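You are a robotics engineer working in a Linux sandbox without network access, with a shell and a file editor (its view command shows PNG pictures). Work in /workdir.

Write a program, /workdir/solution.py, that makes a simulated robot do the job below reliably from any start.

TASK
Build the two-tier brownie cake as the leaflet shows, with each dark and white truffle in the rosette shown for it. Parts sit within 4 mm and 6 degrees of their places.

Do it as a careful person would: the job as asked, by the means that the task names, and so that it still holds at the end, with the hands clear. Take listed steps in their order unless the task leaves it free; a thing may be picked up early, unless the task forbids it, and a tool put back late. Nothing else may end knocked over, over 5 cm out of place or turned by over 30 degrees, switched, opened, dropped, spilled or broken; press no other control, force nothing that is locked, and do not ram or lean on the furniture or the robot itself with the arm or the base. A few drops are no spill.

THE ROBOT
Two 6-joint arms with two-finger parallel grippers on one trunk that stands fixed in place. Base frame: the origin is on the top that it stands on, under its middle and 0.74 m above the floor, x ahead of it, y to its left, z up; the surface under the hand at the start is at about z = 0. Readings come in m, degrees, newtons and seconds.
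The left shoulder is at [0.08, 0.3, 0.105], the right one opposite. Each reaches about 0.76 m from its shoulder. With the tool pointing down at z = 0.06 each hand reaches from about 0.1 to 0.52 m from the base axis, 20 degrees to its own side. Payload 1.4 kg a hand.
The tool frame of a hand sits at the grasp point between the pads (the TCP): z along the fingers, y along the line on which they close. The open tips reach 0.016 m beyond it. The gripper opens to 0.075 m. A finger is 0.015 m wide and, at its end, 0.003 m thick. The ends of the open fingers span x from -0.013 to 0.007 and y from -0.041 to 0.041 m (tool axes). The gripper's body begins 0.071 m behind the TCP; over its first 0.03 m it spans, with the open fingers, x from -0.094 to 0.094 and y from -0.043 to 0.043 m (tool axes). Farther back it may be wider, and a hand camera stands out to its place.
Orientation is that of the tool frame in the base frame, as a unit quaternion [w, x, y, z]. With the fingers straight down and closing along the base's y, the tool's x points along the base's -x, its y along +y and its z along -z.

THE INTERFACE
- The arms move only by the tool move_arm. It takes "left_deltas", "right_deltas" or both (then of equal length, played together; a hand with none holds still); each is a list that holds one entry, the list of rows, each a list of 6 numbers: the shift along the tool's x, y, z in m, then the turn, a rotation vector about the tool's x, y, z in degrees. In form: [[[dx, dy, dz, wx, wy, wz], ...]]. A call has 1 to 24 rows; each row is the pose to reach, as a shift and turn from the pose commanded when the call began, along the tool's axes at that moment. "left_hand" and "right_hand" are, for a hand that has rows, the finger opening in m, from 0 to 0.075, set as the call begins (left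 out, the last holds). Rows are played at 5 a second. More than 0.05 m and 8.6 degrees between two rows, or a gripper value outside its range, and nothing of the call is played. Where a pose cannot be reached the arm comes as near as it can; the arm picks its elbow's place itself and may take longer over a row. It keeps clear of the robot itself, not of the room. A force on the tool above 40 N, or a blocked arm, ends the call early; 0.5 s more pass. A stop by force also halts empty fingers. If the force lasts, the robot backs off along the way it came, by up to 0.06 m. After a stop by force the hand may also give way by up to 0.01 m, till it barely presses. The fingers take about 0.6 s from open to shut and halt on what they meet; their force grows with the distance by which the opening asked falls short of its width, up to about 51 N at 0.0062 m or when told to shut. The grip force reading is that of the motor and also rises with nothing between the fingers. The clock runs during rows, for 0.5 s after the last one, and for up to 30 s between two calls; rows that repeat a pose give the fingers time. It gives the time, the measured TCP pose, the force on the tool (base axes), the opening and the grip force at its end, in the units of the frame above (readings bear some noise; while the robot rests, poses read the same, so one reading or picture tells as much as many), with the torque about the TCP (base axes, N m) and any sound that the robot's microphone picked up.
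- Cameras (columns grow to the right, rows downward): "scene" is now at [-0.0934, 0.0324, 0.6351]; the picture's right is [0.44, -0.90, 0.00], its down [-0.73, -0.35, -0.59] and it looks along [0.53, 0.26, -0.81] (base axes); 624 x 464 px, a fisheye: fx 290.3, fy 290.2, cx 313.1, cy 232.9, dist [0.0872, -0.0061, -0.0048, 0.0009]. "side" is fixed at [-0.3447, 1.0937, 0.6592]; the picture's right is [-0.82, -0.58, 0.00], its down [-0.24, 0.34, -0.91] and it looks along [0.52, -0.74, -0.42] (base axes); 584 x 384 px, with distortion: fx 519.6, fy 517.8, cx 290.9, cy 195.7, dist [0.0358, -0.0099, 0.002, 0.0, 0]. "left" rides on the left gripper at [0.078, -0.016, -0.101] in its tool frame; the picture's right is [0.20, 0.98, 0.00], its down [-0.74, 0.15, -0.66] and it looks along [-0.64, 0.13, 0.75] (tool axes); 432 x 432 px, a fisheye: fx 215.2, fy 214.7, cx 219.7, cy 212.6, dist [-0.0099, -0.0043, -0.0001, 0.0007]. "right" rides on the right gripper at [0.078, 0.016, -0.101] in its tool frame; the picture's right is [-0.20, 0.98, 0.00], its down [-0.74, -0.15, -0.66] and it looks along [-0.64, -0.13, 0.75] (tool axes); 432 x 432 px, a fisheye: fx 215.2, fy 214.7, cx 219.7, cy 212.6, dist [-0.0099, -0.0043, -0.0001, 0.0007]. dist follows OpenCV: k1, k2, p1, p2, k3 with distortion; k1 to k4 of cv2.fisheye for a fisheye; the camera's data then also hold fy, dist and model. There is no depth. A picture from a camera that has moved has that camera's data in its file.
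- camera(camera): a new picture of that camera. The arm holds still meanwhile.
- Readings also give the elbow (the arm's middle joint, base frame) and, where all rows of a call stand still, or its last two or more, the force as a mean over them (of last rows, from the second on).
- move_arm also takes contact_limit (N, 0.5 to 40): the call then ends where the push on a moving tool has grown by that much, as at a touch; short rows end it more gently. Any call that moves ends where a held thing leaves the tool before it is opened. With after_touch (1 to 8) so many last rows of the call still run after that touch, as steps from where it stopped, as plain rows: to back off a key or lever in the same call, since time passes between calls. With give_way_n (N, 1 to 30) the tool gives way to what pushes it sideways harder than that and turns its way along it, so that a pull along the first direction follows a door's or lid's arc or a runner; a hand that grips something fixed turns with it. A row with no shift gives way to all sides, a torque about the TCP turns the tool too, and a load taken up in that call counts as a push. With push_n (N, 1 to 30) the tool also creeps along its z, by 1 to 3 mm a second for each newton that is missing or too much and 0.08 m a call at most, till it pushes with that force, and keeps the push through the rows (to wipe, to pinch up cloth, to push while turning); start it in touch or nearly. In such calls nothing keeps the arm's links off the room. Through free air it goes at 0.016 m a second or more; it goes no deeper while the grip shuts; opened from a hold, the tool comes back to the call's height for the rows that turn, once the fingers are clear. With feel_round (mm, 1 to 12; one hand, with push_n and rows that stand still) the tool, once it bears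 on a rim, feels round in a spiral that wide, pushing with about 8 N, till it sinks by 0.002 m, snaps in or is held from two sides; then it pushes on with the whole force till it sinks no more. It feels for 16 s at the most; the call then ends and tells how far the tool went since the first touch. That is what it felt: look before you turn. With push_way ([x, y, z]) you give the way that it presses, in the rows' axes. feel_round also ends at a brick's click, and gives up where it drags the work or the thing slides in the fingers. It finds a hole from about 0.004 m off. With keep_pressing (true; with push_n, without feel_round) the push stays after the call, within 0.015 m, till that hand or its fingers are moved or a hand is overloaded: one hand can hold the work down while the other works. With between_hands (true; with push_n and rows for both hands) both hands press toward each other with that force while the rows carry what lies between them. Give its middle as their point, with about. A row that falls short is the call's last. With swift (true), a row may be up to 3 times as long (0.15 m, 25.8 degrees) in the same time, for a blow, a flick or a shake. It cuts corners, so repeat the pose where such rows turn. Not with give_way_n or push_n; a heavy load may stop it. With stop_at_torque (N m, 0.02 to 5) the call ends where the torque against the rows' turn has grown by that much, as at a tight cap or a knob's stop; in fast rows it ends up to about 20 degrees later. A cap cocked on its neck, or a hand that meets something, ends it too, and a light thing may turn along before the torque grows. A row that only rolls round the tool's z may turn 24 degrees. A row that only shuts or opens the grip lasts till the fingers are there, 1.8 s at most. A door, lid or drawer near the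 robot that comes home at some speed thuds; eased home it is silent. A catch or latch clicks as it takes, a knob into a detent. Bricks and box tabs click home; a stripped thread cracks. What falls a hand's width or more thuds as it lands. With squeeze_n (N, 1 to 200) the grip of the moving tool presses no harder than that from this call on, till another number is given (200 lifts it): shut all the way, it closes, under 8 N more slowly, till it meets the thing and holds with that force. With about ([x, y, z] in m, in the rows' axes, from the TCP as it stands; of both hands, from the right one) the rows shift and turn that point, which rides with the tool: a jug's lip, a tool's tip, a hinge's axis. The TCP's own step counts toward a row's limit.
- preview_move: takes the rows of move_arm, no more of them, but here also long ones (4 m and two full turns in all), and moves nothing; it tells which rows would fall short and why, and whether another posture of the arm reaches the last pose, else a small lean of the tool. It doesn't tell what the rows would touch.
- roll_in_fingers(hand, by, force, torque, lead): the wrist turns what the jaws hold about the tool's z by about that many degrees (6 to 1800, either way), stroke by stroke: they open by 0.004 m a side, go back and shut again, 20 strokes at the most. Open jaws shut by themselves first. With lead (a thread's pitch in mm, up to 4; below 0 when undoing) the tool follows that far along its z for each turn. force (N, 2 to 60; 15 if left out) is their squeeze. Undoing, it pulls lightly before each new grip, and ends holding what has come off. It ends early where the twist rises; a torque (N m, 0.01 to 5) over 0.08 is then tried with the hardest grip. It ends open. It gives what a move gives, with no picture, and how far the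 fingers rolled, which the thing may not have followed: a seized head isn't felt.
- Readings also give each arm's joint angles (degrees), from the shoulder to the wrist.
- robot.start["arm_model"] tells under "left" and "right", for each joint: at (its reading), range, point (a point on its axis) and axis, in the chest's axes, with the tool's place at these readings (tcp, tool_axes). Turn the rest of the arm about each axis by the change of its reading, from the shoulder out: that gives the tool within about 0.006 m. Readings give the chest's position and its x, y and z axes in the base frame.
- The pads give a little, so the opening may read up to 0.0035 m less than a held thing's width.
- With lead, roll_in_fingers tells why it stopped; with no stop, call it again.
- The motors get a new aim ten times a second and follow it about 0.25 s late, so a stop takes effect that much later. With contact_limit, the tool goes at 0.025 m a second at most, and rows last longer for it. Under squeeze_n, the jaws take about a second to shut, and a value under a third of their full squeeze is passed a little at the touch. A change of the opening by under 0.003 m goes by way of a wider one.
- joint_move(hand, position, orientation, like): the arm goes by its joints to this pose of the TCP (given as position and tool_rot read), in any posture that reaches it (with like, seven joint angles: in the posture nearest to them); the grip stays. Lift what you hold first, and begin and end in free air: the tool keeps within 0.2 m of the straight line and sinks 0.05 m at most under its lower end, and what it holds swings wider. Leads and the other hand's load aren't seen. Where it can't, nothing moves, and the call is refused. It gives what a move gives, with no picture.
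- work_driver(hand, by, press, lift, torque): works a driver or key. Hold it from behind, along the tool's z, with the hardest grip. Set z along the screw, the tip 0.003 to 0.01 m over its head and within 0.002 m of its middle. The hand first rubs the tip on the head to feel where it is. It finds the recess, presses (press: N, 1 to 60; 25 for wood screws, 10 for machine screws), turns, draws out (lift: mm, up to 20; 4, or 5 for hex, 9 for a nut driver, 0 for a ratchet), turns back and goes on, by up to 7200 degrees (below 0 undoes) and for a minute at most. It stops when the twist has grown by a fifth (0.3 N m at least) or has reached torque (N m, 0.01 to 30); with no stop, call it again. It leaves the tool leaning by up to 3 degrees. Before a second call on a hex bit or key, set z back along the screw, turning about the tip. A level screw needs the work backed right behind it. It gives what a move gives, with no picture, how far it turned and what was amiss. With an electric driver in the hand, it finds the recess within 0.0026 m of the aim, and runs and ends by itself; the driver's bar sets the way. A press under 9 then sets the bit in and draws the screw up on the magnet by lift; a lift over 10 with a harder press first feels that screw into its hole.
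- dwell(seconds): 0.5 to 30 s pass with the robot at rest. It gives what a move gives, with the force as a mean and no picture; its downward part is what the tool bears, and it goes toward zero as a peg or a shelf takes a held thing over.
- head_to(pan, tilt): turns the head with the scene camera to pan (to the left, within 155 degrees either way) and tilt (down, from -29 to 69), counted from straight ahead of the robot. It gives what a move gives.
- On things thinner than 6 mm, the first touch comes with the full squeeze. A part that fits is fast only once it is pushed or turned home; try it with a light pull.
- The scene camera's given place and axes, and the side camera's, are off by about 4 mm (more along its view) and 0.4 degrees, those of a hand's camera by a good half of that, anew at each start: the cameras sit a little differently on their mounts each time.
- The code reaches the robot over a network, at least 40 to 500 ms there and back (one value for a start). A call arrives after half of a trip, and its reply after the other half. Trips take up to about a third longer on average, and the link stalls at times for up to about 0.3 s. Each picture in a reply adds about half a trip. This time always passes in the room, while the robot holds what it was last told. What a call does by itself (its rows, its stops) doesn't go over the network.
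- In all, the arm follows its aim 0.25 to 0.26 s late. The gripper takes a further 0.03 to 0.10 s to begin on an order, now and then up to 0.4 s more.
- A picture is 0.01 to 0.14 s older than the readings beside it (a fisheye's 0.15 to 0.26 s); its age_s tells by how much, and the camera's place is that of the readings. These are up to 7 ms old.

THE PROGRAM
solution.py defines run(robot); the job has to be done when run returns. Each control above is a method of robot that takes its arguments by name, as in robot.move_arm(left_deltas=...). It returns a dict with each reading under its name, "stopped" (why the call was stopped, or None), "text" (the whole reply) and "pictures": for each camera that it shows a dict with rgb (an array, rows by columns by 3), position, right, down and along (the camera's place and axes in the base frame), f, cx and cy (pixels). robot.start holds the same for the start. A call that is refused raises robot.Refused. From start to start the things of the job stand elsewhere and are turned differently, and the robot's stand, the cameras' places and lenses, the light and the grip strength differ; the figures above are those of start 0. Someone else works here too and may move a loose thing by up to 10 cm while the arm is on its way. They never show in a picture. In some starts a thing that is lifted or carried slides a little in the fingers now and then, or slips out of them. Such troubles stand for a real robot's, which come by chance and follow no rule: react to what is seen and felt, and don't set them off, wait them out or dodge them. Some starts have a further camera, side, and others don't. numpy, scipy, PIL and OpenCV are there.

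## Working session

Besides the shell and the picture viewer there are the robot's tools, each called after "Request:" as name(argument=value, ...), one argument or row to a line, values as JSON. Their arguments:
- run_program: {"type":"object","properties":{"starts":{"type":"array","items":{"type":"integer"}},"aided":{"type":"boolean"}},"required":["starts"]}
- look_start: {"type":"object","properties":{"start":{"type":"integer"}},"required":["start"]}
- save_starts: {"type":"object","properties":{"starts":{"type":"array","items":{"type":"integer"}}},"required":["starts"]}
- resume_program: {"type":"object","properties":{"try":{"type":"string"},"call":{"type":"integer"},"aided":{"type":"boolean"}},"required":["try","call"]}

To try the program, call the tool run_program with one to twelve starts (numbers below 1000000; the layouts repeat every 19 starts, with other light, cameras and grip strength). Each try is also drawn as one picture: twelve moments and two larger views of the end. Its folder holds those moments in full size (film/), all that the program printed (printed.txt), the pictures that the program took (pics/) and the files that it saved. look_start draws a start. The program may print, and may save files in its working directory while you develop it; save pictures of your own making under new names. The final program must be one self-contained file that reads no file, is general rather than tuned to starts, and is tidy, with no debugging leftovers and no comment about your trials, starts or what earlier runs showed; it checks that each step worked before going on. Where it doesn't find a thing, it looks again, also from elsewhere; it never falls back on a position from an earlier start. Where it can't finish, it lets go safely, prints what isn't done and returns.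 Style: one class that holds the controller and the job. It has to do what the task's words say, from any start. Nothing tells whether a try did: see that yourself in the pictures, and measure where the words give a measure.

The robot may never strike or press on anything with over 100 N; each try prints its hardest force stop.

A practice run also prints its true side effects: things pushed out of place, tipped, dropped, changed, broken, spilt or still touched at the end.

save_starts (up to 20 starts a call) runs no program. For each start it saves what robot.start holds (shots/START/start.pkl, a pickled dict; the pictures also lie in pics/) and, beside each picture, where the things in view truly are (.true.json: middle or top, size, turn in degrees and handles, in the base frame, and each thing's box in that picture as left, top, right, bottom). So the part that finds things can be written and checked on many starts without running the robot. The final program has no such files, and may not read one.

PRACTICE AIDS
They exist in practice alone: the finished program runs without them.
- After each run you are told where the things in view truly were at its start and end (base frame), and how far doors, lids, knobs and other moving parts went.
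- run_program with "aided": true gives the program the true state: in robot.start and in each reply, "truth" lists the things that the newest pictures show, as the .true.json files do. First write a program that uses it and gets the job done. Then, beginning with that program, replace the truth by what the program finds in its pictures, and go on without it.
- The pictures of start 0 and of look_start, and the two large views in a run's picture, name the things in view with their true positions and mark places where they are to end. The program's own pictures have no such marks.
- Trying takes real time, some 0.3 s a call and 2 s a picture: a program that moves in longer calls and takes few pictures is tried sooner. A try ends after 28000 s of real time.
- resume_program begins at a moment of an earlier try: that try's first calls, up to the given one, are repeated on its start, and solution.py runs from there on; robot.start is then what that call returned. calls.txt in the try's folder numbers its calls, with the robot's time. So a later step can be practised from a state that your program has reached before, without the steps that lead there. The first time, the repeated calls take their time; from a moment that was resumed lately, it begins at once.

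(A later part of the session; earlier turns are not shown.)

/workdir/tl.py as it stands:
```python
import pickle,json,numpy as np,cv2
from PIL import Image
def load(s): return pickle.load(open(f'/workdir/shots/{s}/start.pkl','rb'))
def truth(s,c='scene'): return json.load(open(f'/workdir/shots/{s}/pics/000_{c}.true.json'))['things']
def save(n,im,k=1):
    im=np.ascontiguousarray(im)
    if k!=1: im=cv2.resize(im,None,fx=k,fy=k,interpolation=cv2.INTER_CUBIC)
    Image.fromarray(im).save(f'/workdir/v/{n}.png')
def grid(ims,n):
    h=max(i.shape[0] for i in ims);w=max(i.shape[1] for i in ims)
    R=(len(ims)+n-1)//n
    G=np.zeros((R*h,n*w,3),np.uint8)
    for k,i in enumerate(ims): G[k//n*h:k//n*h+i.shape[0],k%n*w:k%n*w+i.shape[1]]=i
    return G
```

View /workdir/v/g0.png

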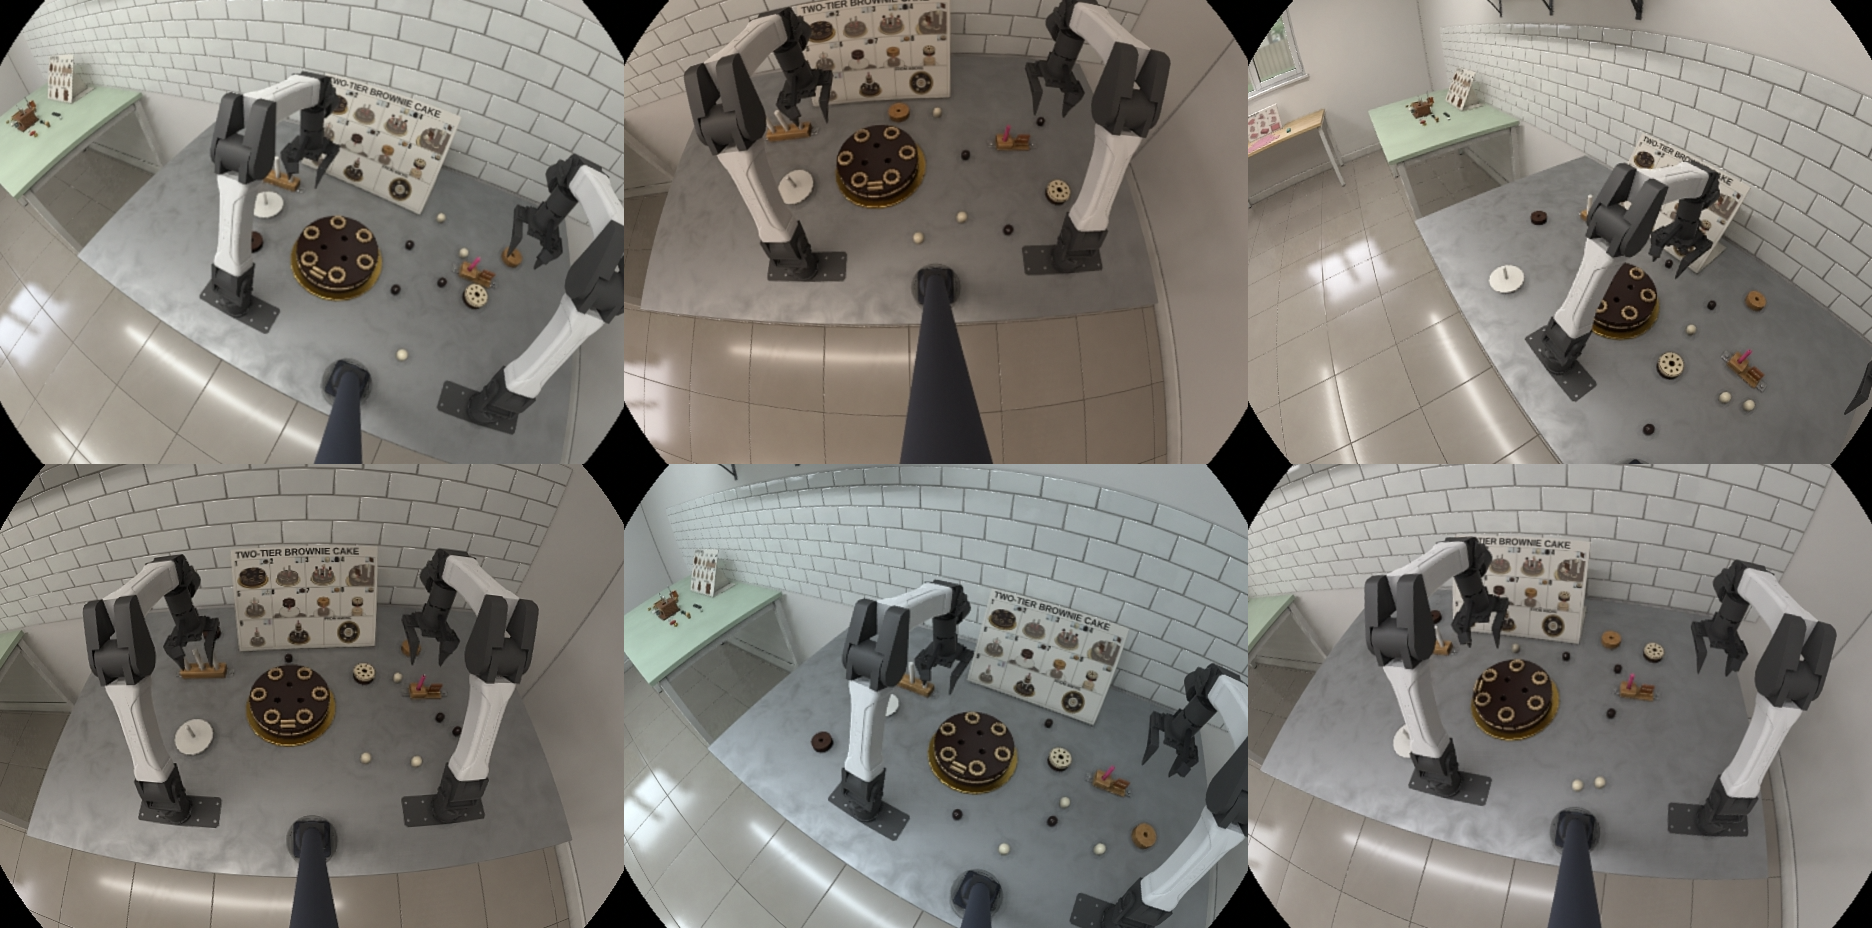

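View /workdir/v/g1.png

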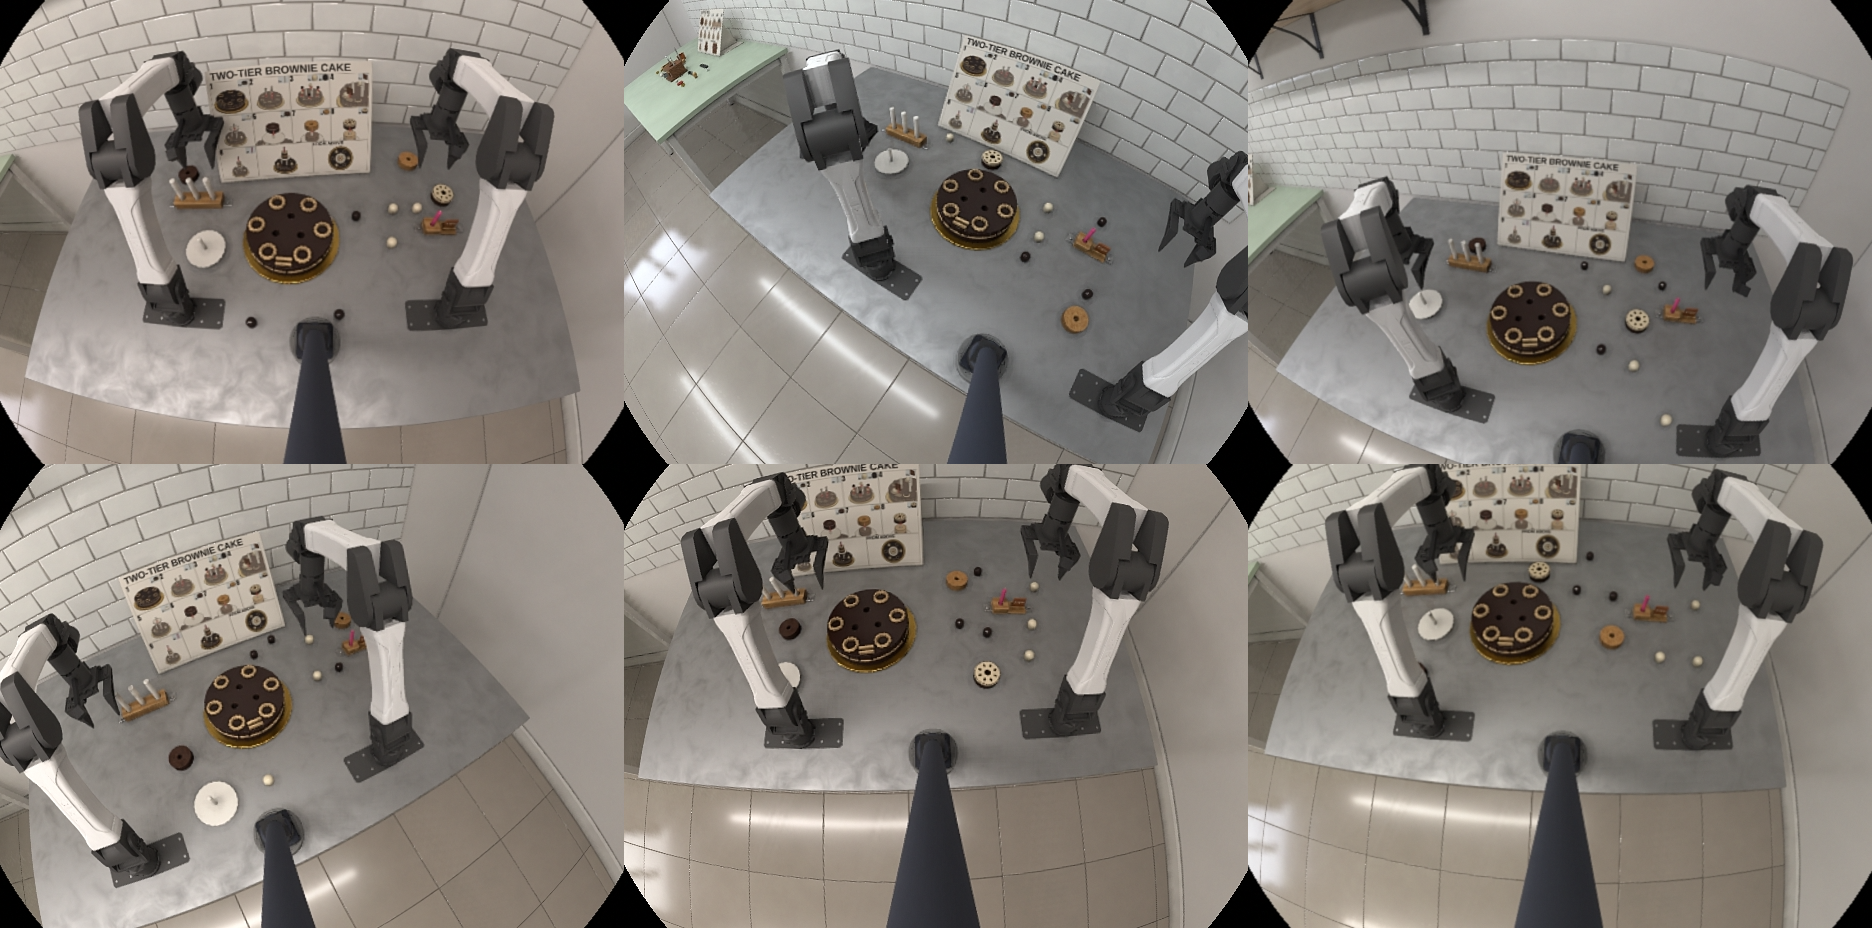

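View /workdir/v/g2.png

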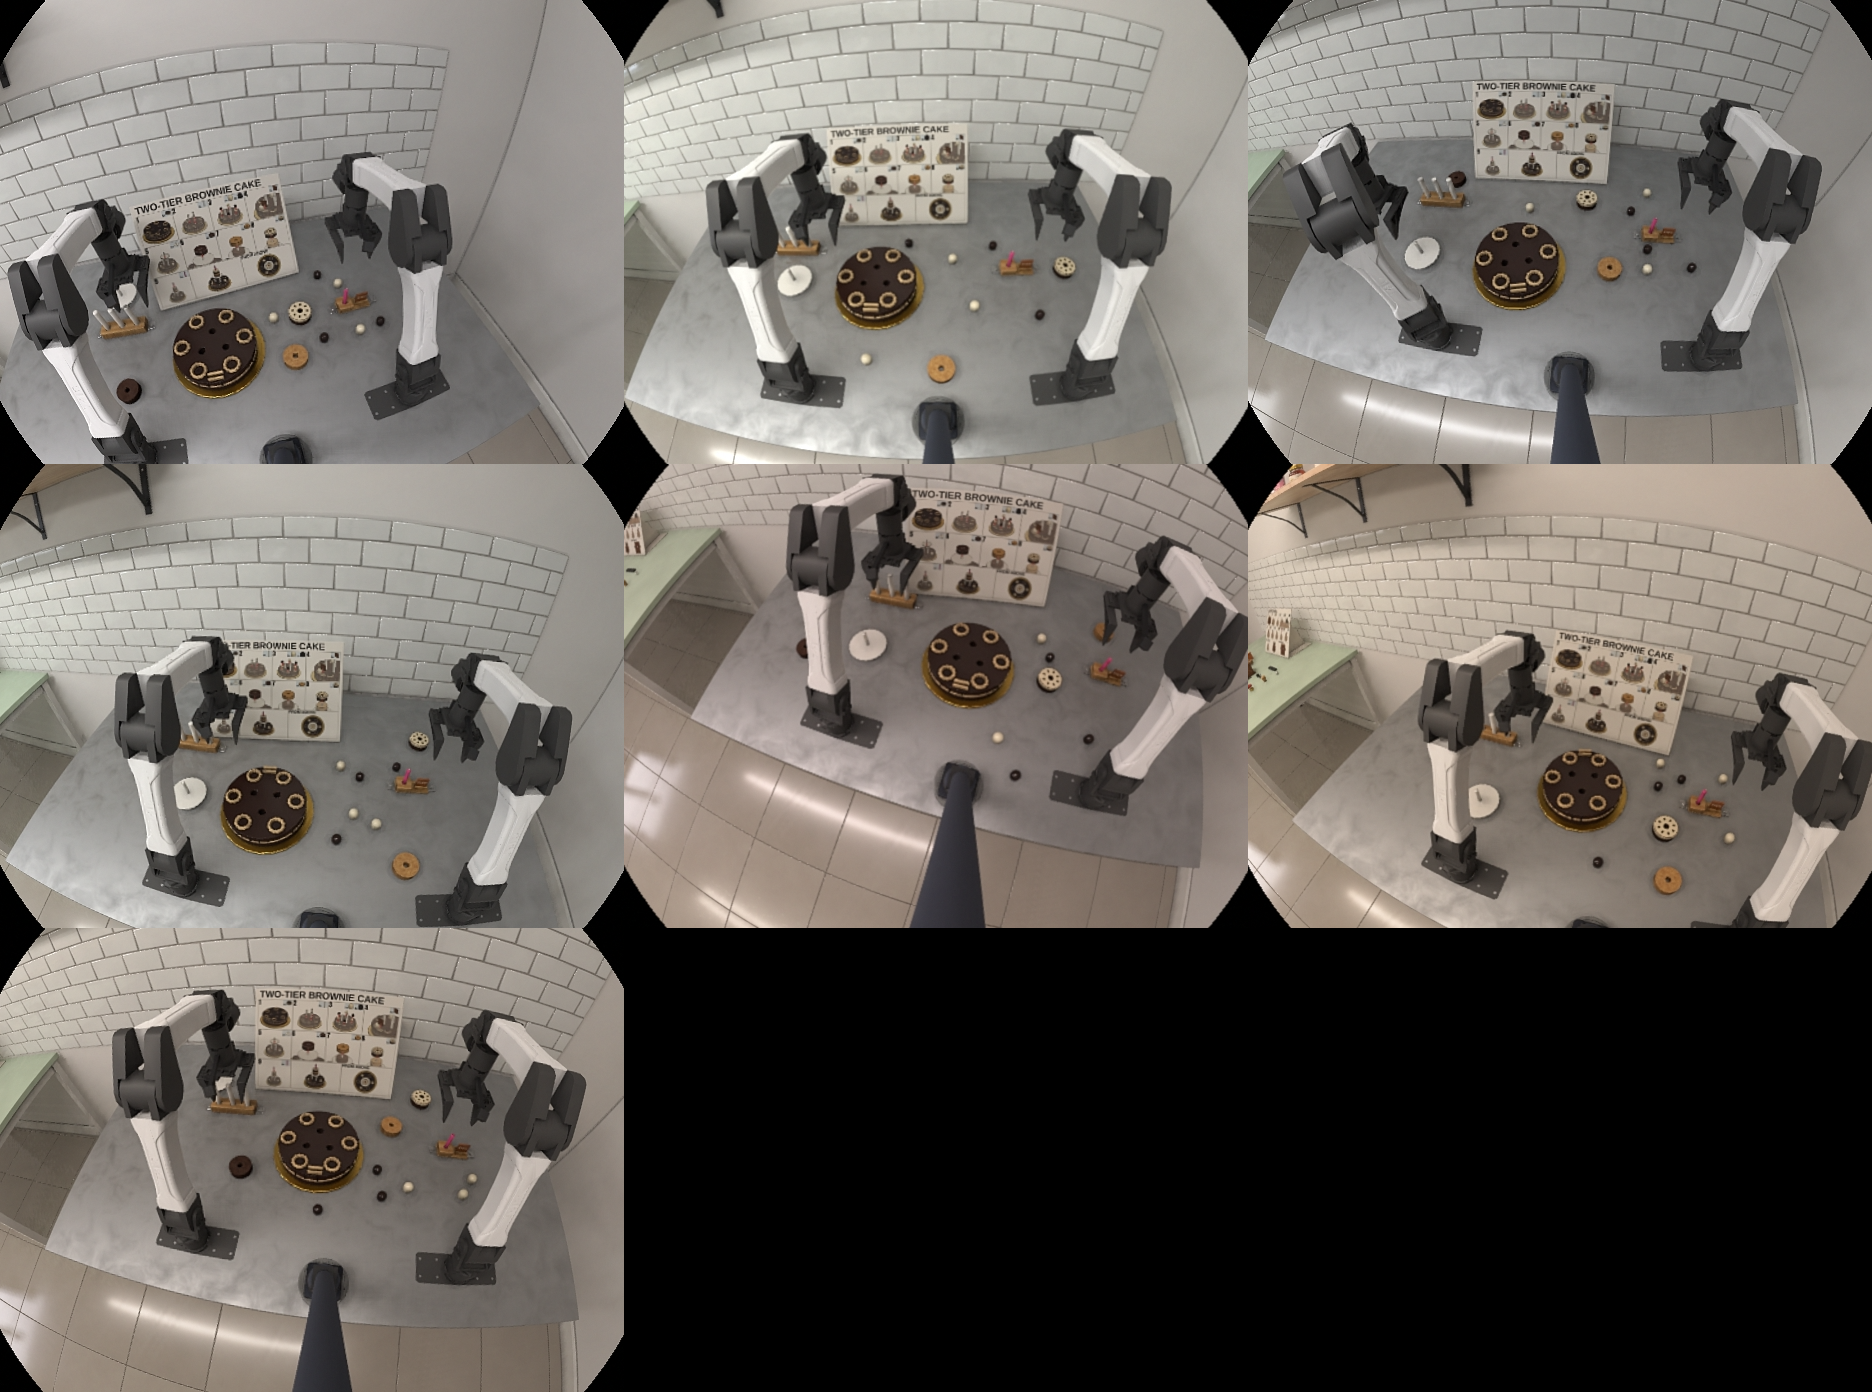

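```bash
cd /workdir; cat > base.py <<'E'
import pickle, time
import numpy as np, cv2
from scipy.spatial.transform import Rotation as Rot
def qR(q): return Rot.from_quat([q[1],q[2],q[3],q[0]]).as_matrix()
def Rq(R):
    x,y,z,w=Rot.from_matrix(R).as_quat(); return [float(w),float(x),float(y),float(z)]
def rz(d): return Rot.from_euler('z',d,degrees=True).as_matrix()
def ry(d): return Rot.from_euler('y',d,degrees=True).as_matrix()
def rx(d): return Rot.from_euler('x',d,degrees=True).as_matrix()
DOWN=np.diag([-1.,1,-1])
def down(yaw,pitch=0): return rz(yaw)@ry(-pitch)@DOWN
class X:
    def __init__(s,robot):
        s.r=robot; s.last=dict(robot.start); s.log=[('start',{},robot.start,None)]
        s.cmd={h:(np.array(s.last[h+'_position']),qR(s.last[h+'_tool_rot'])) for h in('left','right')}
    def call(s,name,tag='',**k):
        t=time.time()
        try: r=getattr(s.r,name)(**k)
        except s.r.Refused as e:
            print('REFUSED',name,e); return None
        s.last.update(r); s.log.append((name,dict(k,tag=tag),r,{h:(c[0].copy(),c[1].copy()) for h,c in s.cmd.items()}))
        if r.get('stopped'): print('STOP',r['stopped'])
        return r
    def pose(s,h): return np.array(s.last[h+'_position']),qR(s.last[h+'_tool_rot'])
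    def jm(s,h,p,R,tag=''):
        old=s.cmd[h]; s.cmd[h]=(np.array(p,float),R)
        r=s.call('joint_move',tag,hand=h,position=[float(v) for v in p],orientation=Rq(R))
        if r is None: s.cmd[h]=old
        return r
    def go(s,h,p,R=None,step=0.03,hold=0,tag='',**k):
        p0,R0=s.cmd[h]; p=np.array(p,float); R=R0 if R is None else R
        d=R0.T@(p-p0); w=Rot.from_matrix(R0.T@R).as_rotvec(degrees=True)
        n=int(max(1,np.ceil(np.linalg.norm(d)/step),np.ceil(np.linalg.norm(w)/8)))
        rows=[list(map(float,np.r_[d,w]*(i+1)/n)) for i in range(n)]; rows+=rows[-1:]*hold
        s.cmd[h]=(p,R)
        return s.call('move_arm',tag,**{h+'_deltas':[rows]},**k)
    def rep(s,h,t=''):
        p,R=s.pose(h); c,C=s.cmd[h]
        print(t,h,'t',s.last['time_s'],'p',p,'err mm',((p-c)*1e3).round(1),'deg',Rot.from_matrix(R@C.T).as_rotvec(degrees=True).round(1),'F',s.last[h+'_force'],'w',s.last[h+'_grip_width'],'q',s.last[h+'_joint angles'])
    def dump(s): pickle.dump(s.log,open('log.pkl','wb'))
    def T(s,name): return [t for t in s.r.start['truth'] if t['name']==name]
E
cat > e1.py <<'E'
def run(robot):
    x=X(robot); print(dir(robot)); print(robot.start.keys())
    c=np.array(x.T('glazed brownie cake')[0]['centre'])
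    r=x.jm('left',[0.38,0.29,0.22],down(0)); print(r['text']); print(r.keys()); x.rep('left')
    r=x.go('left',[0.42,c[1],0.22],down(0,40)); print(r['text']); print(r.keys(),r['pictures'].keys()); x.rep('left')
    r=x.call('camera',camera='left'); print(r['text']); print(r.keys())
    for y in (0.08,-0.08):
      for z,px in ((0.27,0.55),(0.18,0.50)):
        x.go('left',[px,c[1]+y,z],down(0,25)); x.rep('left')
    x.go('left',[c[0]+.05,c[1],0.2],down(0)); x.rep('left')
    x.go('left',[c[0]+.08,c[1],0.16],down(0,-20)); x.rep('left')
    x.go('left',[c[0],c[1],0.12],down(0)); x.rep('left')
    r=x.call('preview_move',left_deltas=[[[0,0,-0.1,0,0,0],[0,0,-0.5,0,0,0]]]); print(r)
    x.dump()
E
cat base.py e1.py > solution.py
```

```text
(no output)
```

Request:
run_program(
  starts=[0],
  aided=true,
)

```text
start 0: the program crashed; ended at 0 s after 1 calls; force stops 0; side effects: none; picture: runs/002_start0/film.png
truly, at the start (base frame, m): glazed brownie cake middle [0.278, 0.141, 0.031], turned -98.0 degrees; cake pillar middle [0.46, 0.46, 0.052], turned -90.0 degrees; cake pillar middle [0.46, 0.415, 0.052], turned -90.0 degrees; cake pillar middle [0.46, 0.37, 0.052], turned -90.0 degrees; tier plate middle [0.352, 0.395, 0.031], turned -60.0 degrees; brownie layer middle [0.222, 0.36, 0.01], turned -162.0 degrees; coffee sponge layer middle [0.491, -0.322, 0.01], turned -63.0 degrees; iced top layer middle [0.316, -0.224, 0.013], turned -119.0 degrees; pink candle middle [0.385, -0.195, 0.039], turned -90.0 degrees; chocolate plaque middle [0.385, -0.244, 0.022], turned -90.0 degrees; dark truffle middle [0.323, -0.133, 0.011], turned 53.0 degrees; white truffle middle [0.438, -0.174, 0.011], turned 134.0 degrees; dark truffle middle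 [0.397, -0.024, 0.011], turned -97.0 degrees; white truffle middle [0.533, -0.089, 0.011], turned -69.0 degrees; dark truffle middle [0.255, -0.026, 0.011], turned -95.0 degrees; white truffle middle [0.108, -0.089, 0.011], turned 138.0 degrees
truly, at the end (base frame, m): glazed brownie cake middle [0.278, 0.141, 0.031], turned -98.0 degrees; cake pillar middle [0.46, 0.46, 0.052], turned -90.0 degrees; cake pillar middle [0.46, 0.415, 0.052], turned -90.0 degrees; cake pillar middle [0.46, 0.37, 0.052], turned -90.0 degrees; tier plate middle [0.352, 0.395, 0.031], turned -60.0 degrees; brownie layer middle [0.222, 0.36, 0.01], turned -162.0 degrees; coffee sponge layer middle [0.491, -0.322, 0.01], turned -63.0 degrees; iced top layer middle [0.316, -0.224, 0.013], turned -119.0 degrees; pink candle middle [0.385, -0.195, 0.039], turned -90.0 degrees; chocolate plaque middle [0.385, -0.244, 0.022], turned -90.0 degrees; dark truffle middle [0.323, -0.133, 0.011], turned 53.0 degrees; white truffle middle [0.438, -0.174, 0.011], turned 134.0 degrees; dark truffle middle [0.397, -0.024, 0.011], turned -97.0 degrees; white truffle middle [0.533, -0.089, 0.011], turned -69.0 degrees; dark truffle middle [0.255, -0.026, 0.011], turned -95.0 degrees; white truffle middle [0.108, -0.089, 0.011], turned 138.0 degrees
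['Refused', '__class__', '__delattr__', '__dict__', '__dir__', '__doc__', '__eq__', '__firstlineno__', '__format__', '__ge__', '__getattr__', '__getattribute__', '__getstate__', '__gt__', '__hash__', '__init__', '__init_subclass__', '__le__', '__lt__', '__module__', '__ne__', '__new__', '__reduce__', '__reduce_ex__', '__repr__', '__setattr__', '__sizeof__', '__static_attributes__', '__str__', '__subclasshook__', '__weakref__', '_answer', '_n', 'start']
dict_keys(['stopped', 'text', 'time_s', 'left_position', 'left_tool_rot', 'left_force', 'left_ft_torque', 'left_grip_width', 'left_grip_force', 'left_joint angles', 'left_elbow', 'right_position', 'right_tool_rot', 'right_force', 'right_ft_torque', 'right_grip_width', 'right_grip_force', 'right_joint angles', 'right_elbow', 'chest position', 'chest axes', 'head pan, tilt', 'truth', 'pictures', 'arm_model'])
REFUSED joint_move it found no way there; nothing moved
Traceback (most recent call last):
  File "solution.py", line 45, in run
    r=x.jm('left',[0.38,0.29,0.22],down(0)); print(r['text']); print(r.keys()); x.rep('left')
                                                   ~^^^^^^^^
TypeError: 'NoneType' object is not subscriptable
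```

```bash
cd /workdir; cat > kin.py <<'E'
from base import *
class Kin:
    def __init__(s,m,chest):
        k=[i for i in range(7) if np.linalg.norm(m['axis'][i])>0.5]; s.k=k
        s.at=np.array(m['at'])[k]; s.rng=np.array(m['range'])[k]
        s.pt=np.array(m['point'])[k]+chest; s.ax=np.array(m['axis'])[k]; s.ax/=np.linalg.norm(s.ax,axis=1)[:,None]
        s.tcp=np.array(m['tcp'])+chest; U,_,V=np.linalg.svd(np.array(m['tool_axes']).T); s.R=U@V
    def fk(s,q,jac=False):
        R=np.eye(3); t=np.zeros(3); A=[];P=[]
        for a,p,d in zip(s.ax,s.pt,np.radians(q-s.at)):
            A.append(R@a);P.append(R@p+t)
            M=cv2.Rodrigues(a*d)[0]; t=t+R@(p-M@p); R=R@M
        p=R@s.tcp+t
        if not jac: return p,R@s.R
        A=np.array(A);P=np.array(P)
        return p,R@s.R,np.vstack([np.cross(A,p-P).T,A.T]),P
    def ik(s,p,R,q=None,lim=True):
        q=s.at.copy() if q is None else q.copy()
        for i in range(60):
            a,B,J,_=s.fk(q,True); e=np.r_[p-a,0.2*cv2.Rodrigues(R@B.T)[0].ravel()]
            if np.linalg.norm(e)<1e-5: break
            J=J.copy();J[3:]*=0.2
            d=np.degrees(np.linalg.solve(J.T@J+1e-5*np.eye(6),J.T@e)); q=q+d*min(1,20/np.abs(d).max())
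            if lim: q=np.clip(q,s.rng[:,0],s.rng[:,1])
        return q,np.linalg.norm(e)
E
python3 -c "
from tl import *; from kin import *
d=load(0); K=Kin(d['arm_model']['left'],np.array(d['chest position']))
print(K.fk(K.at))
for s in (1,7,8):
    e=load(s); print(K.fk(np.array(e['left_joint angles'])[K.k])[0],e['left_position'])
np.set_printoptions(linewidth=200,suppress=True)
for pitch in (0,10,20,30):
  print('pitch',pitch,' q5(wrist) by r (cols) and z (rows)')
  rs=np.arange(0.1,0.72,0.05); print('     ',rs.round(2))
  for z in (0.01,0.06,0.1,0.14,0.18,0.22,0.26,0.30,0.34):
    o=[]
    for r in rs:
        q,e=K.ik(np.array([0.06+r,0.3,z]),down(0,pitch),lim=False); o.append(f'{q[3]:4.0f}'+('*' if (q<K.rng[:,0]).any() or (q>K.rng[:,1]).any() else ' ') if e<1e-3 else '  -- ')
    print(z,' '.join(o))
"
```

```text
(array([0.3972, 0.2945, 0.1144]), array([[-0.9999104 , -0.00777148, -0.01089978],
       [-0.00762857,  0.9998852 , -0.01309193],
       [ 0.01100027, -0.0130076 , -0.99985489]]))
[0.39733406 0.29480469 0.11496987] [0.3976, 0.2945, 0.1151]
[0.19910614 0.52019406 0.11364857] [0.1994, 0.5201, 0.1138]
[0.25744381 0.47813414 0.12775443] [0.2574, 0.4779, 0.1275]
pitch 0  q5(wrist) by r (cols) and z (rows)
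      [0.1  0.15 0.2  0.25 0.3  0.35 0.4  0.45 0.5  0.55 0.6  0.65 0.7 ]
0.01   54    49    48    49    52    57    65    77    --    --    --    --    -- 
0.06   68    63    61    61    63    68    75    92*   --    --    --    --    -- 
0.1   77    72    70    70    72    76    85    --    --    --    --    --    -- 
0.14   86    81    79    79    81    86    97*   --    --    --    --    --    -- 
0.18   94*   90*   88*   88*   91*   97*   --    --    --    --    --    --    -- 
0.22  103*   99*   98*   98*  102*  118*   --    --    --    --    --    --    -- 
0.26  111*  108*  108*  110*  119*   --    --    --    --    --    --    --    -- 
0.3  121*  119*  120*  129*   --    --    --    --    --    --    --    --    -- 
0.34  133*  135*   --    --    --    --    --    --    --    --    --    --    -- 
pitch 10  q5(wrist) by r (cols) and z (rows)
      [0.1  0.15 0.2  0.25 0.3  0.35 0.4  0.45 0.5  0.55 0.6  0.65 0.7 ]
0.01   53    44    40    39    41    44    49    57    71    --    --    --    -- 
0.06   66    58    53    51    52    55    59    68    --    --    --    --    -- 
0.1   74    67    63    61    61    63    68    78    --    --    --    --    -- 
0.14   82    76    72    70    70    73    78    94*   --    --    --    --    -- 
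0.18   90*   84    81    79    79    83    90*   --    --    --    --    --    -- 
0.22   98*   93*   90*   88*   90*   94*   --    --    --    --    --    --    -- 
0.26  106*  102*   99*   99*  102*   --    --    --    --    --    --    --    -- 
0.3  115*  112*  110*  112*   --    --    --    --    --    --    --    --    -- 
0.34  126*  125*  129*   --    --    --    --    --    --    --    --    --    -- 
pitch 20  q5(wrist) by r (cols) and z (rows)
      [0.1  0.15 0.2  0.25 0.3  0.35 0.4  0.45 0.5  0.55 0.6  0.65 0.7 ]
0.01   54    40    32    29    28    30    34    39    48    64    --    --    -- 
0.06   65    53    46    42    41    41    44    50    58    --    --    --    -- 
0.1   72    62    56    52    50    50    53    59    69    --    --    --    -- 
0.14   79    71    64    61    59    60    62    69    --    --    --    --    -- 
0.18   86    78    73    70    68    69    72    81    --    --    --    --    -- 
0.22   92*   86    81    79    78    79    84    --    --    --    --    --    -- 
0.26  100*   94*   90*   88*   88*   91*   --    --    --    --    --    --    -- 
0.3  108*  103*  100*   99*  102*   --    --    --    --    --    --    --    -- 
0.34  119*  115*  113*  117*   --    --    --    --    --    --    --    --    -- 
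pitch 30  q5(wrist) by r (cols) and z (rows)
      [0.1  0.15 0.2  0.25 0.3  0.35 0.4  0.45 0.5  0.55 0.6  0.65 0.7 ]
0.01   57    38    25    18    16    16    18    23    29    37    60    --    -- 
0.06   64    50    39    32    29    28    29    33    39    48    --    --    -- 
0.1   70    58    49    42    39    37    38    42    47    59    --    --    -- 
0.14   75    65    57    51    48    46    47    51    57    --    --    --    -- 
0.18   81    72    65    60    57    56    57    61    70    --    --    --    -- 
0.22   87    79    73    68    66    65    67    72    --    --    --    --    -- 
0.26   94*   87    81    77    75    75    79    --    --    --    --    --    -- 
0.3  101*   95*   90*   87    86    88*   --    --    --    --    --    --    -- 
0.34  110*  105*  101*   99*  101*   --    --    --    --    --    --    --    -- 
```

```bash
cd /workdir; cat > e1.py <<'E'
def run(robot):
    x=X(robot)
    c=np.array(x.T('glazed brownie cake')[0]['centre'])
    r=x.jm('left',[0.38,0.29,0.18],down(0,25)); print(r['text']); print(r.keys()); x.rep('left')
    r=x.go('left',[0.42,c[1],0.22],down(0,40)); print(r['text']); print(r.keys(),r['pictures'].keys()); x.rep('left')
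    r=x.call('camera',camera='left'); print(r['text']); print(r.keys())
    for y in (0.09,0.0,-0.09):
      for z,px,pt in ((0.26,0.56,60),(0.17,0.53,55)):
        x.go('left',[px,c[1]+y,z],down(-10,pt)); x.rep('left')
    x.go('left',[c[0]+.05,c[1],0.16],down(0)); x.rep('left')
    x.go('left',[c[0]+.08,c[1],0.12],down(0,-10)); x.rep('left')
    x.go('left',[c[0],c[1],0.10],down(0)); x.rep('left')
    r=x.call('preview_move',left_deltas=[[[0,0,-0.1,0,0,0],[0,0,-0.5,0,0,0]]]); print(r)
    x.dump()
E
cat base.py e1.py > solution.py
```

```text
(no output)
```

Request:
run_program(
  starts=[0],
  aided=true,
)

```text
start 0: the program ran to its end; ended at 20 s after 13 calls; force stops 0; side effects: none; picture: runs/003_start0/film.png
truly, at the start (base frame, m): glazed brownie cake middle [0.278, 0.141, 0.031], turned -98.0 degrees; cake pillar middle [0.46, 0.46, 0.052], turned -90.0 degrees; cake pillar middle [0.46, 0.415, 0.052], turned -90.0 degrees; cake pillar middle [0.46, 0.37, 0.052], turned -90.0 degrees; tier plate middle [0.352, 0.395, 0.031], turned -60.0 degrees; brownie layer middle [0.222, 0.36, 0.01], turned -162.0 degrees; coffee sponge layer middle [0.491, -0.322, 0.01], turned -63.0 degrees; iced top layer middle [0.316, -0.224, 0.013], turned -119.0 degrees; pink candle middle [0.385, -0.195, 0.039], turned -90.0 degrees; chocolate plaque middle [0.385, -0.244, 0.022], turned -90.0 degrees; dark truffle middle [0.323, -0.133, 0.011], turned 53.0 degrees; white truffle middle [0.438, -0.174, 0.011], turned 134.0 degrees; dark truffle middle [0.397, -0.024, 0.011], turned -97.0 degrees; white truffle middle [0.533, -0.089, 0.011], turned -69.0 degrees; dark truffle middle [0.255, -0.026, 0.011], turned -95.0 degrees; white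 truffle middle [0.108, -0.089, 0.011], turned 138.0 degrees
truly, at the end (base frame, m): glazed brownie cake middle [0.278, 0.141, 0.031], turned -98.0 degrees; cake pillar middle [0.46, 0.46, 0.052], turned -90.0 degrees; cake pillar middle [0.46, 0.415, 0.052], turned -90.0 degrees; cake pillar middle [0.46, 0.37, 0.052], turned -90.0 degrees; tier plate middle [0.352, 0.395, 0.031], turned -60.0 degrees; brownie layer middle [0.222, 0.36, 0.01], turned -162.0 degrees; coffee sponge layer middle [0.491, -0.322, 0.01], turned -63.0 degrees; iced top layer middle [0.316, -0.224, 0.013], turned -119.0 degrees; pink candle middle [0.385, -0.195, 0.039], turned -90.0 degrees; chocolate plaque middle [0.385, -0.244, 0.022], turned -90.0 degrees; dark truffle middle [0.323, -0.133, 0.011], turned 53.0 degrees; white truffle middle [0.438, -0.174, 0.011], turned 134.0 degrees; dark truffle middle [0.397, -0.024, 0.011], turned -97.0 degrees; white truffle middle [0.533, -0.089, 0.011], turned -69.0 degrees; dark truffle middle [0.255, -0.026, 0.011], turned -95.0 degrees; white truffle middle [0.108, -0.089, 0.011], turned 138.0 degrees
would fall short': 'row 1, 2 (row 1: joint 4 at its end (1 is at the shoulder); short by 0.016 m and 0.0 degrees; no clear posture reaches the last pose from here)', 'truth': [{'name': 'glazed brownie cake', 'centre': [0.278, 0.141, 0.031], 'size': [0.236, 0.236, 0.061], 'yaw': -98.0, 'tilt': 0, 'foot_top_z': [0.0, 0.061]}, {'name': 'cake pillar', 'centre': [0.46, 0.46, 0.052], 'size': [0.015, 0.015, 0.095], 'yaw': -90.0, 'tilt': 0, 'foot_top_z': [0.004, 0.099]}, {'name': 'cake pillar', 'centre': [0.46, 0.415, 0.052], 'size': [0.015, 0.015, 0.095], 'yaw': -90.0, 'tilt': 0, 'foot_top_z': [0.004, 0.099]}, {'name': 'cake pillar', 'centre':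 [0.46, 0.37, 0.052], 'size': [0.015, 0.015, 0.095], 'yaw': -90.0, 'tilt': 0, 'foot_top_z': [0.004, 0.099]}, {'name': 'tier plate', 'centre': [0.352, 0.395, 0.031], 'size': [0.1, 0.1, 0.062], 'yaw': -60.0, 'tilt': 0, 'foot_top_z': [0.0, 0.062]}, {'name': 'brownie layer', 'centre': [0.222, 0.36, 0.01], 'size': [0.059, 0.059, 0.02], 'yaw': -162.0, 'tilt': 0, 'foot_top_z': [0.0, 0.02]}, {'name': 'coffee sponge layer', 'centre': [0.491, -0.322, 0.01], 'size': [0.059, 0.059, 0.02], 'yaw': -63.0, 'tilt': 0, 'foot_top_z': [0.0, 0.02]}, {'name': 'iced top layer', 'centre': [0.316, -0.224, 0.013], 'size': [0.059, 0.059, 0.026], 'yaw': -119.0, 'tilt': 0, 'foot_top_z': [0.0, 0.026]}, {'name': 'pink candle', 'centre': [0.385, -0.195, 0.039], 'size': [0.01, 0.01, 0.07], 'yaw': -90.0, 'tilt': 0, 'foot_top_z': [0.004, 0.074]}, {'name': 'chocolate plaque', 'centre': [0.385, -0.244, 0.022], 'size': [0.034, 0.005, 0.036], 'yaw': -90.0, 'tilt': 0, 'foot_top_z': [0.004, 0.04]}, {'name': 'dark truffle', 'centre': [0.323, -0.133, 0.011], 'size': [0.024, 0.024, 0.022], 'yaw': 53.0, 'tilt': 0, 'foot_top_z': [0.0, 0.023]}, {'name': 'white truffle', 'centre': [0.438, -0.174, 0.011], 'size': [0.024, 0.024, 0.022], 'yaw': 134.0, 'tilt': 0, 'foot_top_z': [0.0, 0.023]}, {'name': 'dark truffle', 'centre': [0.397, -0.024, 0.011], 'size': [0.024, 0.024, 0.022], 'yaw': -97.0, 'tilt': 0, 'foot_top_z': [0.0, 0.023]}, {'name': 'white truffle', 'centre': [0.533, -0.089, 0.011], 'size': [0.024, 0.024, 0.022], 'yaw': -69.0, 'tilt': 0, 'foot_top_z': [0.0, 0.023]}, {'name': 'dark truffle', 'centre': [0.255, -0.026, 0.011], 'size': [0.024, 0.024, 0.022], 'yaw': -95.0, 'tilt': 0, 'foot_top_z': [0.0, 0.023]}, {'name': 'white truffle', 'centre': [0.108, -0.089, 0.011], 'size': [0.024, 0.024, 0.022], 'yaw': 138.0, 'tilt':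 0, 'foot_top_z': [0.0, 0.023]}], 'pictures': {}}
```

```bash
cd /workdir; ls runs/003_start0 runs/003_start0/*/ | head -80; cut -c1-420 runs/003_start0/printed.txt | head -90; cat runs/003_start0/calls.txt | cut -c1-200
```

```text
runs/003_start0:
calls.txt
film
film.png
log.pkl
pics
printed.txt
solution.py

runs/003_start0/film/:
00_0s.png
01_0s.png
02_6s.png
03_6s.png
04_6s.png
05_11s.png
06_11s.png
07_17s.png
08_17s.png
09_17s.png
10_20s.png
11_20s.png

runs/003_start0/pics/:
000_left.json
000_left.png
000_right.json
000_right.png
000_scene.json
000_scene.png
000_side.json
000_side.png
003_left.json
003_left.png
time_s: 1.2
left_position: [0.3744, 0.29, 0.1871]
left_tool_rot: [0.214, 0.005, 0.977, -0.007]
left_force: [1.0, 0.0, 0.9]
left_ft_torque: [-0.04, 0.08, -0.02]
left_grip_width: 0.0748
left_grip_force: 0.1
left_joint angles: [1.6, -2.6, 0.0, 93.8, 64.2, 89.8, 1.0]
left_elbow: [0.0679, 0.3009, 0.3707]
right_position: [0.3977, -0.2949, 0.122]
right_tool_rot: [-0.011, 0.002, 1.0, 0.005]
right_force: [-0.2, -0.3, -0.3]
right_ft_torque: [0.02, 0.0, -0.02]
right_grip_width: 0.0751
right_grip_force: 0.1
right_joint angles: [0.5, 25.9, 0.0, 73.6, 81.7, 89.4, 0.7]
right_elbow: [0.1948, -0.3003, 0.3424]
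chest position: [-0.0001, 0.0001, 0.105]
chest axes: [[1.0, 0.0, 0.0], [0.0, 1.0, 0.0], [0.0, 0.0, 1.0]]
head pan, tilt: [25.9, 53.8]
dict_keys(['stopped', 'text', 'time_s', 'left_position', 'left_tool_rot', 'left_force', 'left_ft_torque', 'left_grip_width', 'left_grip_force', 'left_joint angles', 'left_elbow', 'right_position', 'right_tool_rot', 'right_force', 'right_ft_torque', 'right_grip_width', 'right_grip_force', 'right_joint angles', 'right_elbow', 'chest position', 'chest axes', 'head pan, tilt', 'truth', 'pictures'])
 left t 1.2 p [0.3744 0.29   0.1871] err mm [-5.6  0.   7.1] deg [-0.7  0.3 -0.7] F [1.0, 0.0, 0.9] w 0.0748 q [1.6, -2.6, 0.0, 93.8, 64.2, 89.8, 1.0]
time_s: 3.2
left_position: [0.4094, 0.1445, 0.215]
left_tool_rot: [0.33, 0.015, 0.944, -0.004]
left_force: [-2.6, 2.1, -2.7]
left_ft_torque: [0.04, 0.08, -0.06]
left_grip_width: 0.0748
left_grip_force: 0.1
left_joint angles: [28.8, 2.8, 0.0, 86.1, 55.7, 106.5, 21.7]
left_elbow: [0.091, 0.2821, 0.3717]
right_position: [0.3977, -0.2949, 0.122]
right_tool_rot: [-0.01, 0.003, 1.0, 0.005]
right_force: [0.4, -0.1, 0.2]
right_ft_torque: [0.04, 0.0, -0.03]
right_grip_width: 0.0751
right_grip_force: 0.0
right_joint angles: [0.5, 25.9, 0.0, 73.6, 81.7, 89.4, 0.7]
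right_elbow: [0.1948, -0.3003, 0.3424]
left joints allow a turn about the tool's z of: [150.0, -90.0]
chest position: [-0.0001, 0.0001, 0.105]
chest axes: [[1.0, 0.0, 0.0], [0.0, 1.0, 0.0], [0.0, 0.0, 1.0]]
head pan, tilt: [25.9, 53.8]
dict_keys(['stopped', 'text', 'time_s', 'left_position', 'left_tool_rot', 'left_force', 'left_ft_torque', 'left_grip_width', 'left_grip_force', 'left_joint angles', 'left_elbow', 'right_position', 'right_tool_rot', 'right_force', 'right_ft_torque', 'right_grip_width', 'right_grip_force', 'right_joint angles', 'right_elbow', "left joints allow a turn about the tool's z of", 'chest position', 'chest axes', 'head pan, t
 left t 3.2 p [0.4094 0.1445 0.215 ] err mm [-10.6   3.5  -5. ] deg [ 0.2  1.5 -1.8] F [-2.6, 2.1, -2.7] w 0.0748 q [28.8, 2.8, 0.0, 86.1, 55.7, 106.5, 21.7]
taken
dict_keys(['stopped', 'text', 'taken', 'truth', 'pictures'])
 left t 5.6 p [0.552  0.236  0.2547] err mm [-8.   5.  -5.3] deg [0.1 1.9 1.9] F [-5.1, 1.2, -3.8] w 0.0748 q [7.2, 10.7, 0.0, 80.5, 30.7, 89.1, -0.4]
 left t 7.2 p [0.5289 0.233  0.1573] err mm [ -1.1   2.  -12.7] deg [0.2 2.8 0.7] F [5.1, 0.2, 1.4] w 0.0748 q [7.6, 8.7, 0.0, 101.1, 18.0, 88.3, -0.9]
 left t 9.3 p [0.5592 0.1399 0.2626] err mm [-0.8 -1.1  2.6] deg [-0.3 -0.9 -0.9] F [-4.3, 2.4, -3.3] w 0.0748 q [19.9, 15.7, 0.0, 74.6, 29.0, 97.8, 4.5]
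 left t 10.9 p [0.5284 0.1404 0.1556] err mm [ -1.6  -0.6 -14.4] deg [ 1.1  2.7 -0.6] F [4.3, -1.8, 1.7] w 0.0748 q [21.2, 13.8, 0.0, 95.2, 19.4, 98.8, 6.1]
 left t 12.7 p [0.5598 0.0487 0.273 ] err mm [-0.2 -2.3 13. ] deg [-1.4 -2.1 -1.2] F [-5.2, 4.8, -4.7] w 0.0748 q [30.9, 25.8, 0.0, 58.8, 34.4, 107.0, 10.3]
 left t 14.3 p [0.5299 0.0545 0.1542] err mm [ -0.1   3.5 -15.8] deg [ 1.9  2.5 -0.6] F [5.6, -3.4, 1.3] w 0.0748 q [32.1, 23.1, 0.0, 82.8, 24.0, 107.6, 12.4]
 left t 16.8 p [0.3371 0.1408 0.1541] err mm [ 9.1 -0.2 -5.9] deg [ 0.6 -0.5 -0.8] F [4.4, -3.0, 1.1] w 0.0748 q [26.8, 19.7, 0.0, 74.7, 85.4, 90.7, 25.9]
 left t 18.0 p [0.3437 0.1422 0.1374] err mm [-14.3   1.2  17.4] deg [ 0.5 -5.5  0.4] F [-4.9, 1.8, -3.1] w 0.0748 q [25.0, 24.7, 0.0, 72.5, 87.0, 88.5, 25.5]
 left t 19.4 p [0.2609 0.1424 0.1095] err mm [-17.1   1.4   9.5] deg [ 0.2 -2.4 -1. ] F [2.2, -1.4, 0.8] w 0.0748 q [33.8, 2.6, 0.0, 105.1, 70.3, 91.5, 32.7]
{'stopped': None, 'text': 'left hand would fall short: row 1, 2 (row 1: joint 4 at its end (1 is at the shoulder); short by 0.016 m and 0.0 degrees; no clear posture reaches the last pose from here)', 'left hand would fall short': 'row 1, 2 (row 1: joint 4 at its end (1 is at the shoulder); short by 0.016 m and 0.0 degrees; no clear posture reaches the last pose from here)', 'truth': [{'name': 'glazed brownie cake', 
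1 1.2 s joint_move
2 3.2 s move_arm
3 3.5 s camera
4 5.6 s move_arm
5 7.2 s move_arm
6 9.3 s move_arm
7 10.9 s move_arm
8 12.7 s move_arm
9 14.3 s move_arm
10 16.8 s move_arm
11 18.0 s move_arm
12 19.4 s move_arm
13 19.7 s preview_move
```

```bash
cd /workdir; cat > e1.py <<'E'
def run(robot):
    x=X(robot)
    def cam(c='left'): x.call('camera',camera=c)
    c=np.array(x.T('glazed brownie cake')[0]['centre'])
    x.jm('left',[0.38,0.29,0.18],down(0,25))
    x.go('left',[0.42,c[1],0.22],down(0,40),hold=1); cam()
    for y in (0.12,0.04,-0.04,-0.12):
      for z,px,pt in ((0.29,0.58,80),(0.19,0.53,75)):
        x.go('left',[px,c[1]+y,z],down(-10,pt),hold=1); cam()
    x.go('left',[0.5,c[1],0.2],down(0,50),hold=1)
    x.go('left',[c[0]+.05,c[1],0.16],down(0),hold=1); cam()
    x.go('left',[c[0]+.1,c[1],0.11],down(0,10),hold=1); cam()
    x.go('left',[c[0],c[1],0.10],down(0),hold=1); cam()
    x.go('left',[0.35,0.3,0.16],down(0,10),hold=1); 
    x.go('left',[0.37,0.395,0.10],down(0,10),hold=1); cam()
    x.go('left',[0.45,0.415,0.14],down(0,30),hold=1); cam()
    x.go('right',[0.41,-0.22,0.11],down(0,10),hold=1); cam('right')
    x.go('right',[0.33,-0.22,0.07],down(0,0),hold=1); cam('right')
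    x.dump()
E
cat base.py e1.py > solution.py
```

```text
(no output)
```

Request:
run_program(
  starts=[0],
  aided=true,
)

```text
start 0: the program ran to its end; ended at 44 s after 35 calls; force stops 0; side effects: none; picture: runs/004_start0/film.png
truly, at the start (base frame, m): glazed brownie cake middle [0.278, 0.141, 0.031], turned -98.0 degrees; cake pillar middle [0.46, 0.46, 0.052], turned -90.0 degrees; cake pillar middle [0.46, 0.415, 0.052], turned -90.0 degrees; cake pillar middle [0.46, 0.37, 0.052], turned -90.0 degrees; tier plate middle [0.352, 0.395, 0.031], turned -60.0 degrees; brownie layer middle [0.222, 0.36, 0.01], turned -162.0 degrees; coffee sponge layer middle [0.491, -0.322, 0.01], turned -63.0 degrees; iced top layer middle [0.316, -0.224, 0.013], turned -119.0 degrees; pink candle middle [0.385, -0.195, 0.039], turned -90.0 degrees; chocolate plaque middle [0.385, -0.244, 0.022], turned -90.0 degrees; dark truffle middle [0.323, -0.133, 0.011], turned 53.0 degrees; white truffle middle [0.438, -0.174, 0.011], turned 134.0 degrees; dark truffle middle [0.397, -0.024, 0.011], turned -97.0 degrees; white truffle middle [0.533, -0.089, 0.011], turned -69.0 degrees; dark truffle middle [0.255, -0.026, 0.011], turned -95.0 degrees; white truffle middle [0.108, -0.089, 0.011], turned 138.0 degrees
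truly, at the end (base frame, m): glazed brownie cake middle [0.278, 0.141, 0.031], turned -98.0 degrees; cake pillar middle [0.46, 0.46, 0.052], turned -90.0 degrees; cake pillar middle [0.46, 0.415, 0.052], turned -90.0 degrees; cake pillar middle [0.46, 0.37, 0.052], turned -90.0 degrees; tier plate middle [0.348, 0.446, 0.031], turned -60.0 degrees; brownie layer middle [0.222, 0.36, 0.01], turned -162.0 degrees; coffee sponge layer middle [0.491, -0.322, 0.01], turned -63.0 degrees; iced top layer middle [0.316, -0.224, 0.013], turned -119.0 degrees; pink candle middle [0.385, -0.195, 0.039], turned -90.0 degrees; chocolate plaque middle [0.385, -0.244, 0.022], turned -90.0 degrees; dark truffle middle [0.323, -0.133, 0.011], turned 53.0 degrees; white truffle middle [0.438, -0.174, 0.011], turned 134.0 degrees; dark truffle middle [0.397, -0.024, 0.011], turned -97.0 degrees; white truffle middle [0.533, -0.089, 0.011], turned -69.0 degrees; dark truffle middle [0.255, -0.026, 0.011], turned -95.0 degrees; white truffle middle [0.108, -0.089, 0.011], turned 138.0 degrees
```

```bash
cd /workdir; cat >> tl.py <<'E'
def log(r):
    import glob
    return pickle.load(open(glob.glob(f'/workdir/runs/{r:03d}_*/log.pkl')[0],'rb'))
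def pics(L): return [p for e in L[1:] for p in e[2].get('pictures',{}).values()]
E
python3 -c "
from tl import *
P=pics(log(4)); print(len(P))
save('a',grid([p['rgb'][::-1,::-1] for p in P[:9]],3),1.3)
save('b',grid([p['rgb'][::-1,::-1] for p in P[9:]],4),1.1)
"
```

```text
16
```

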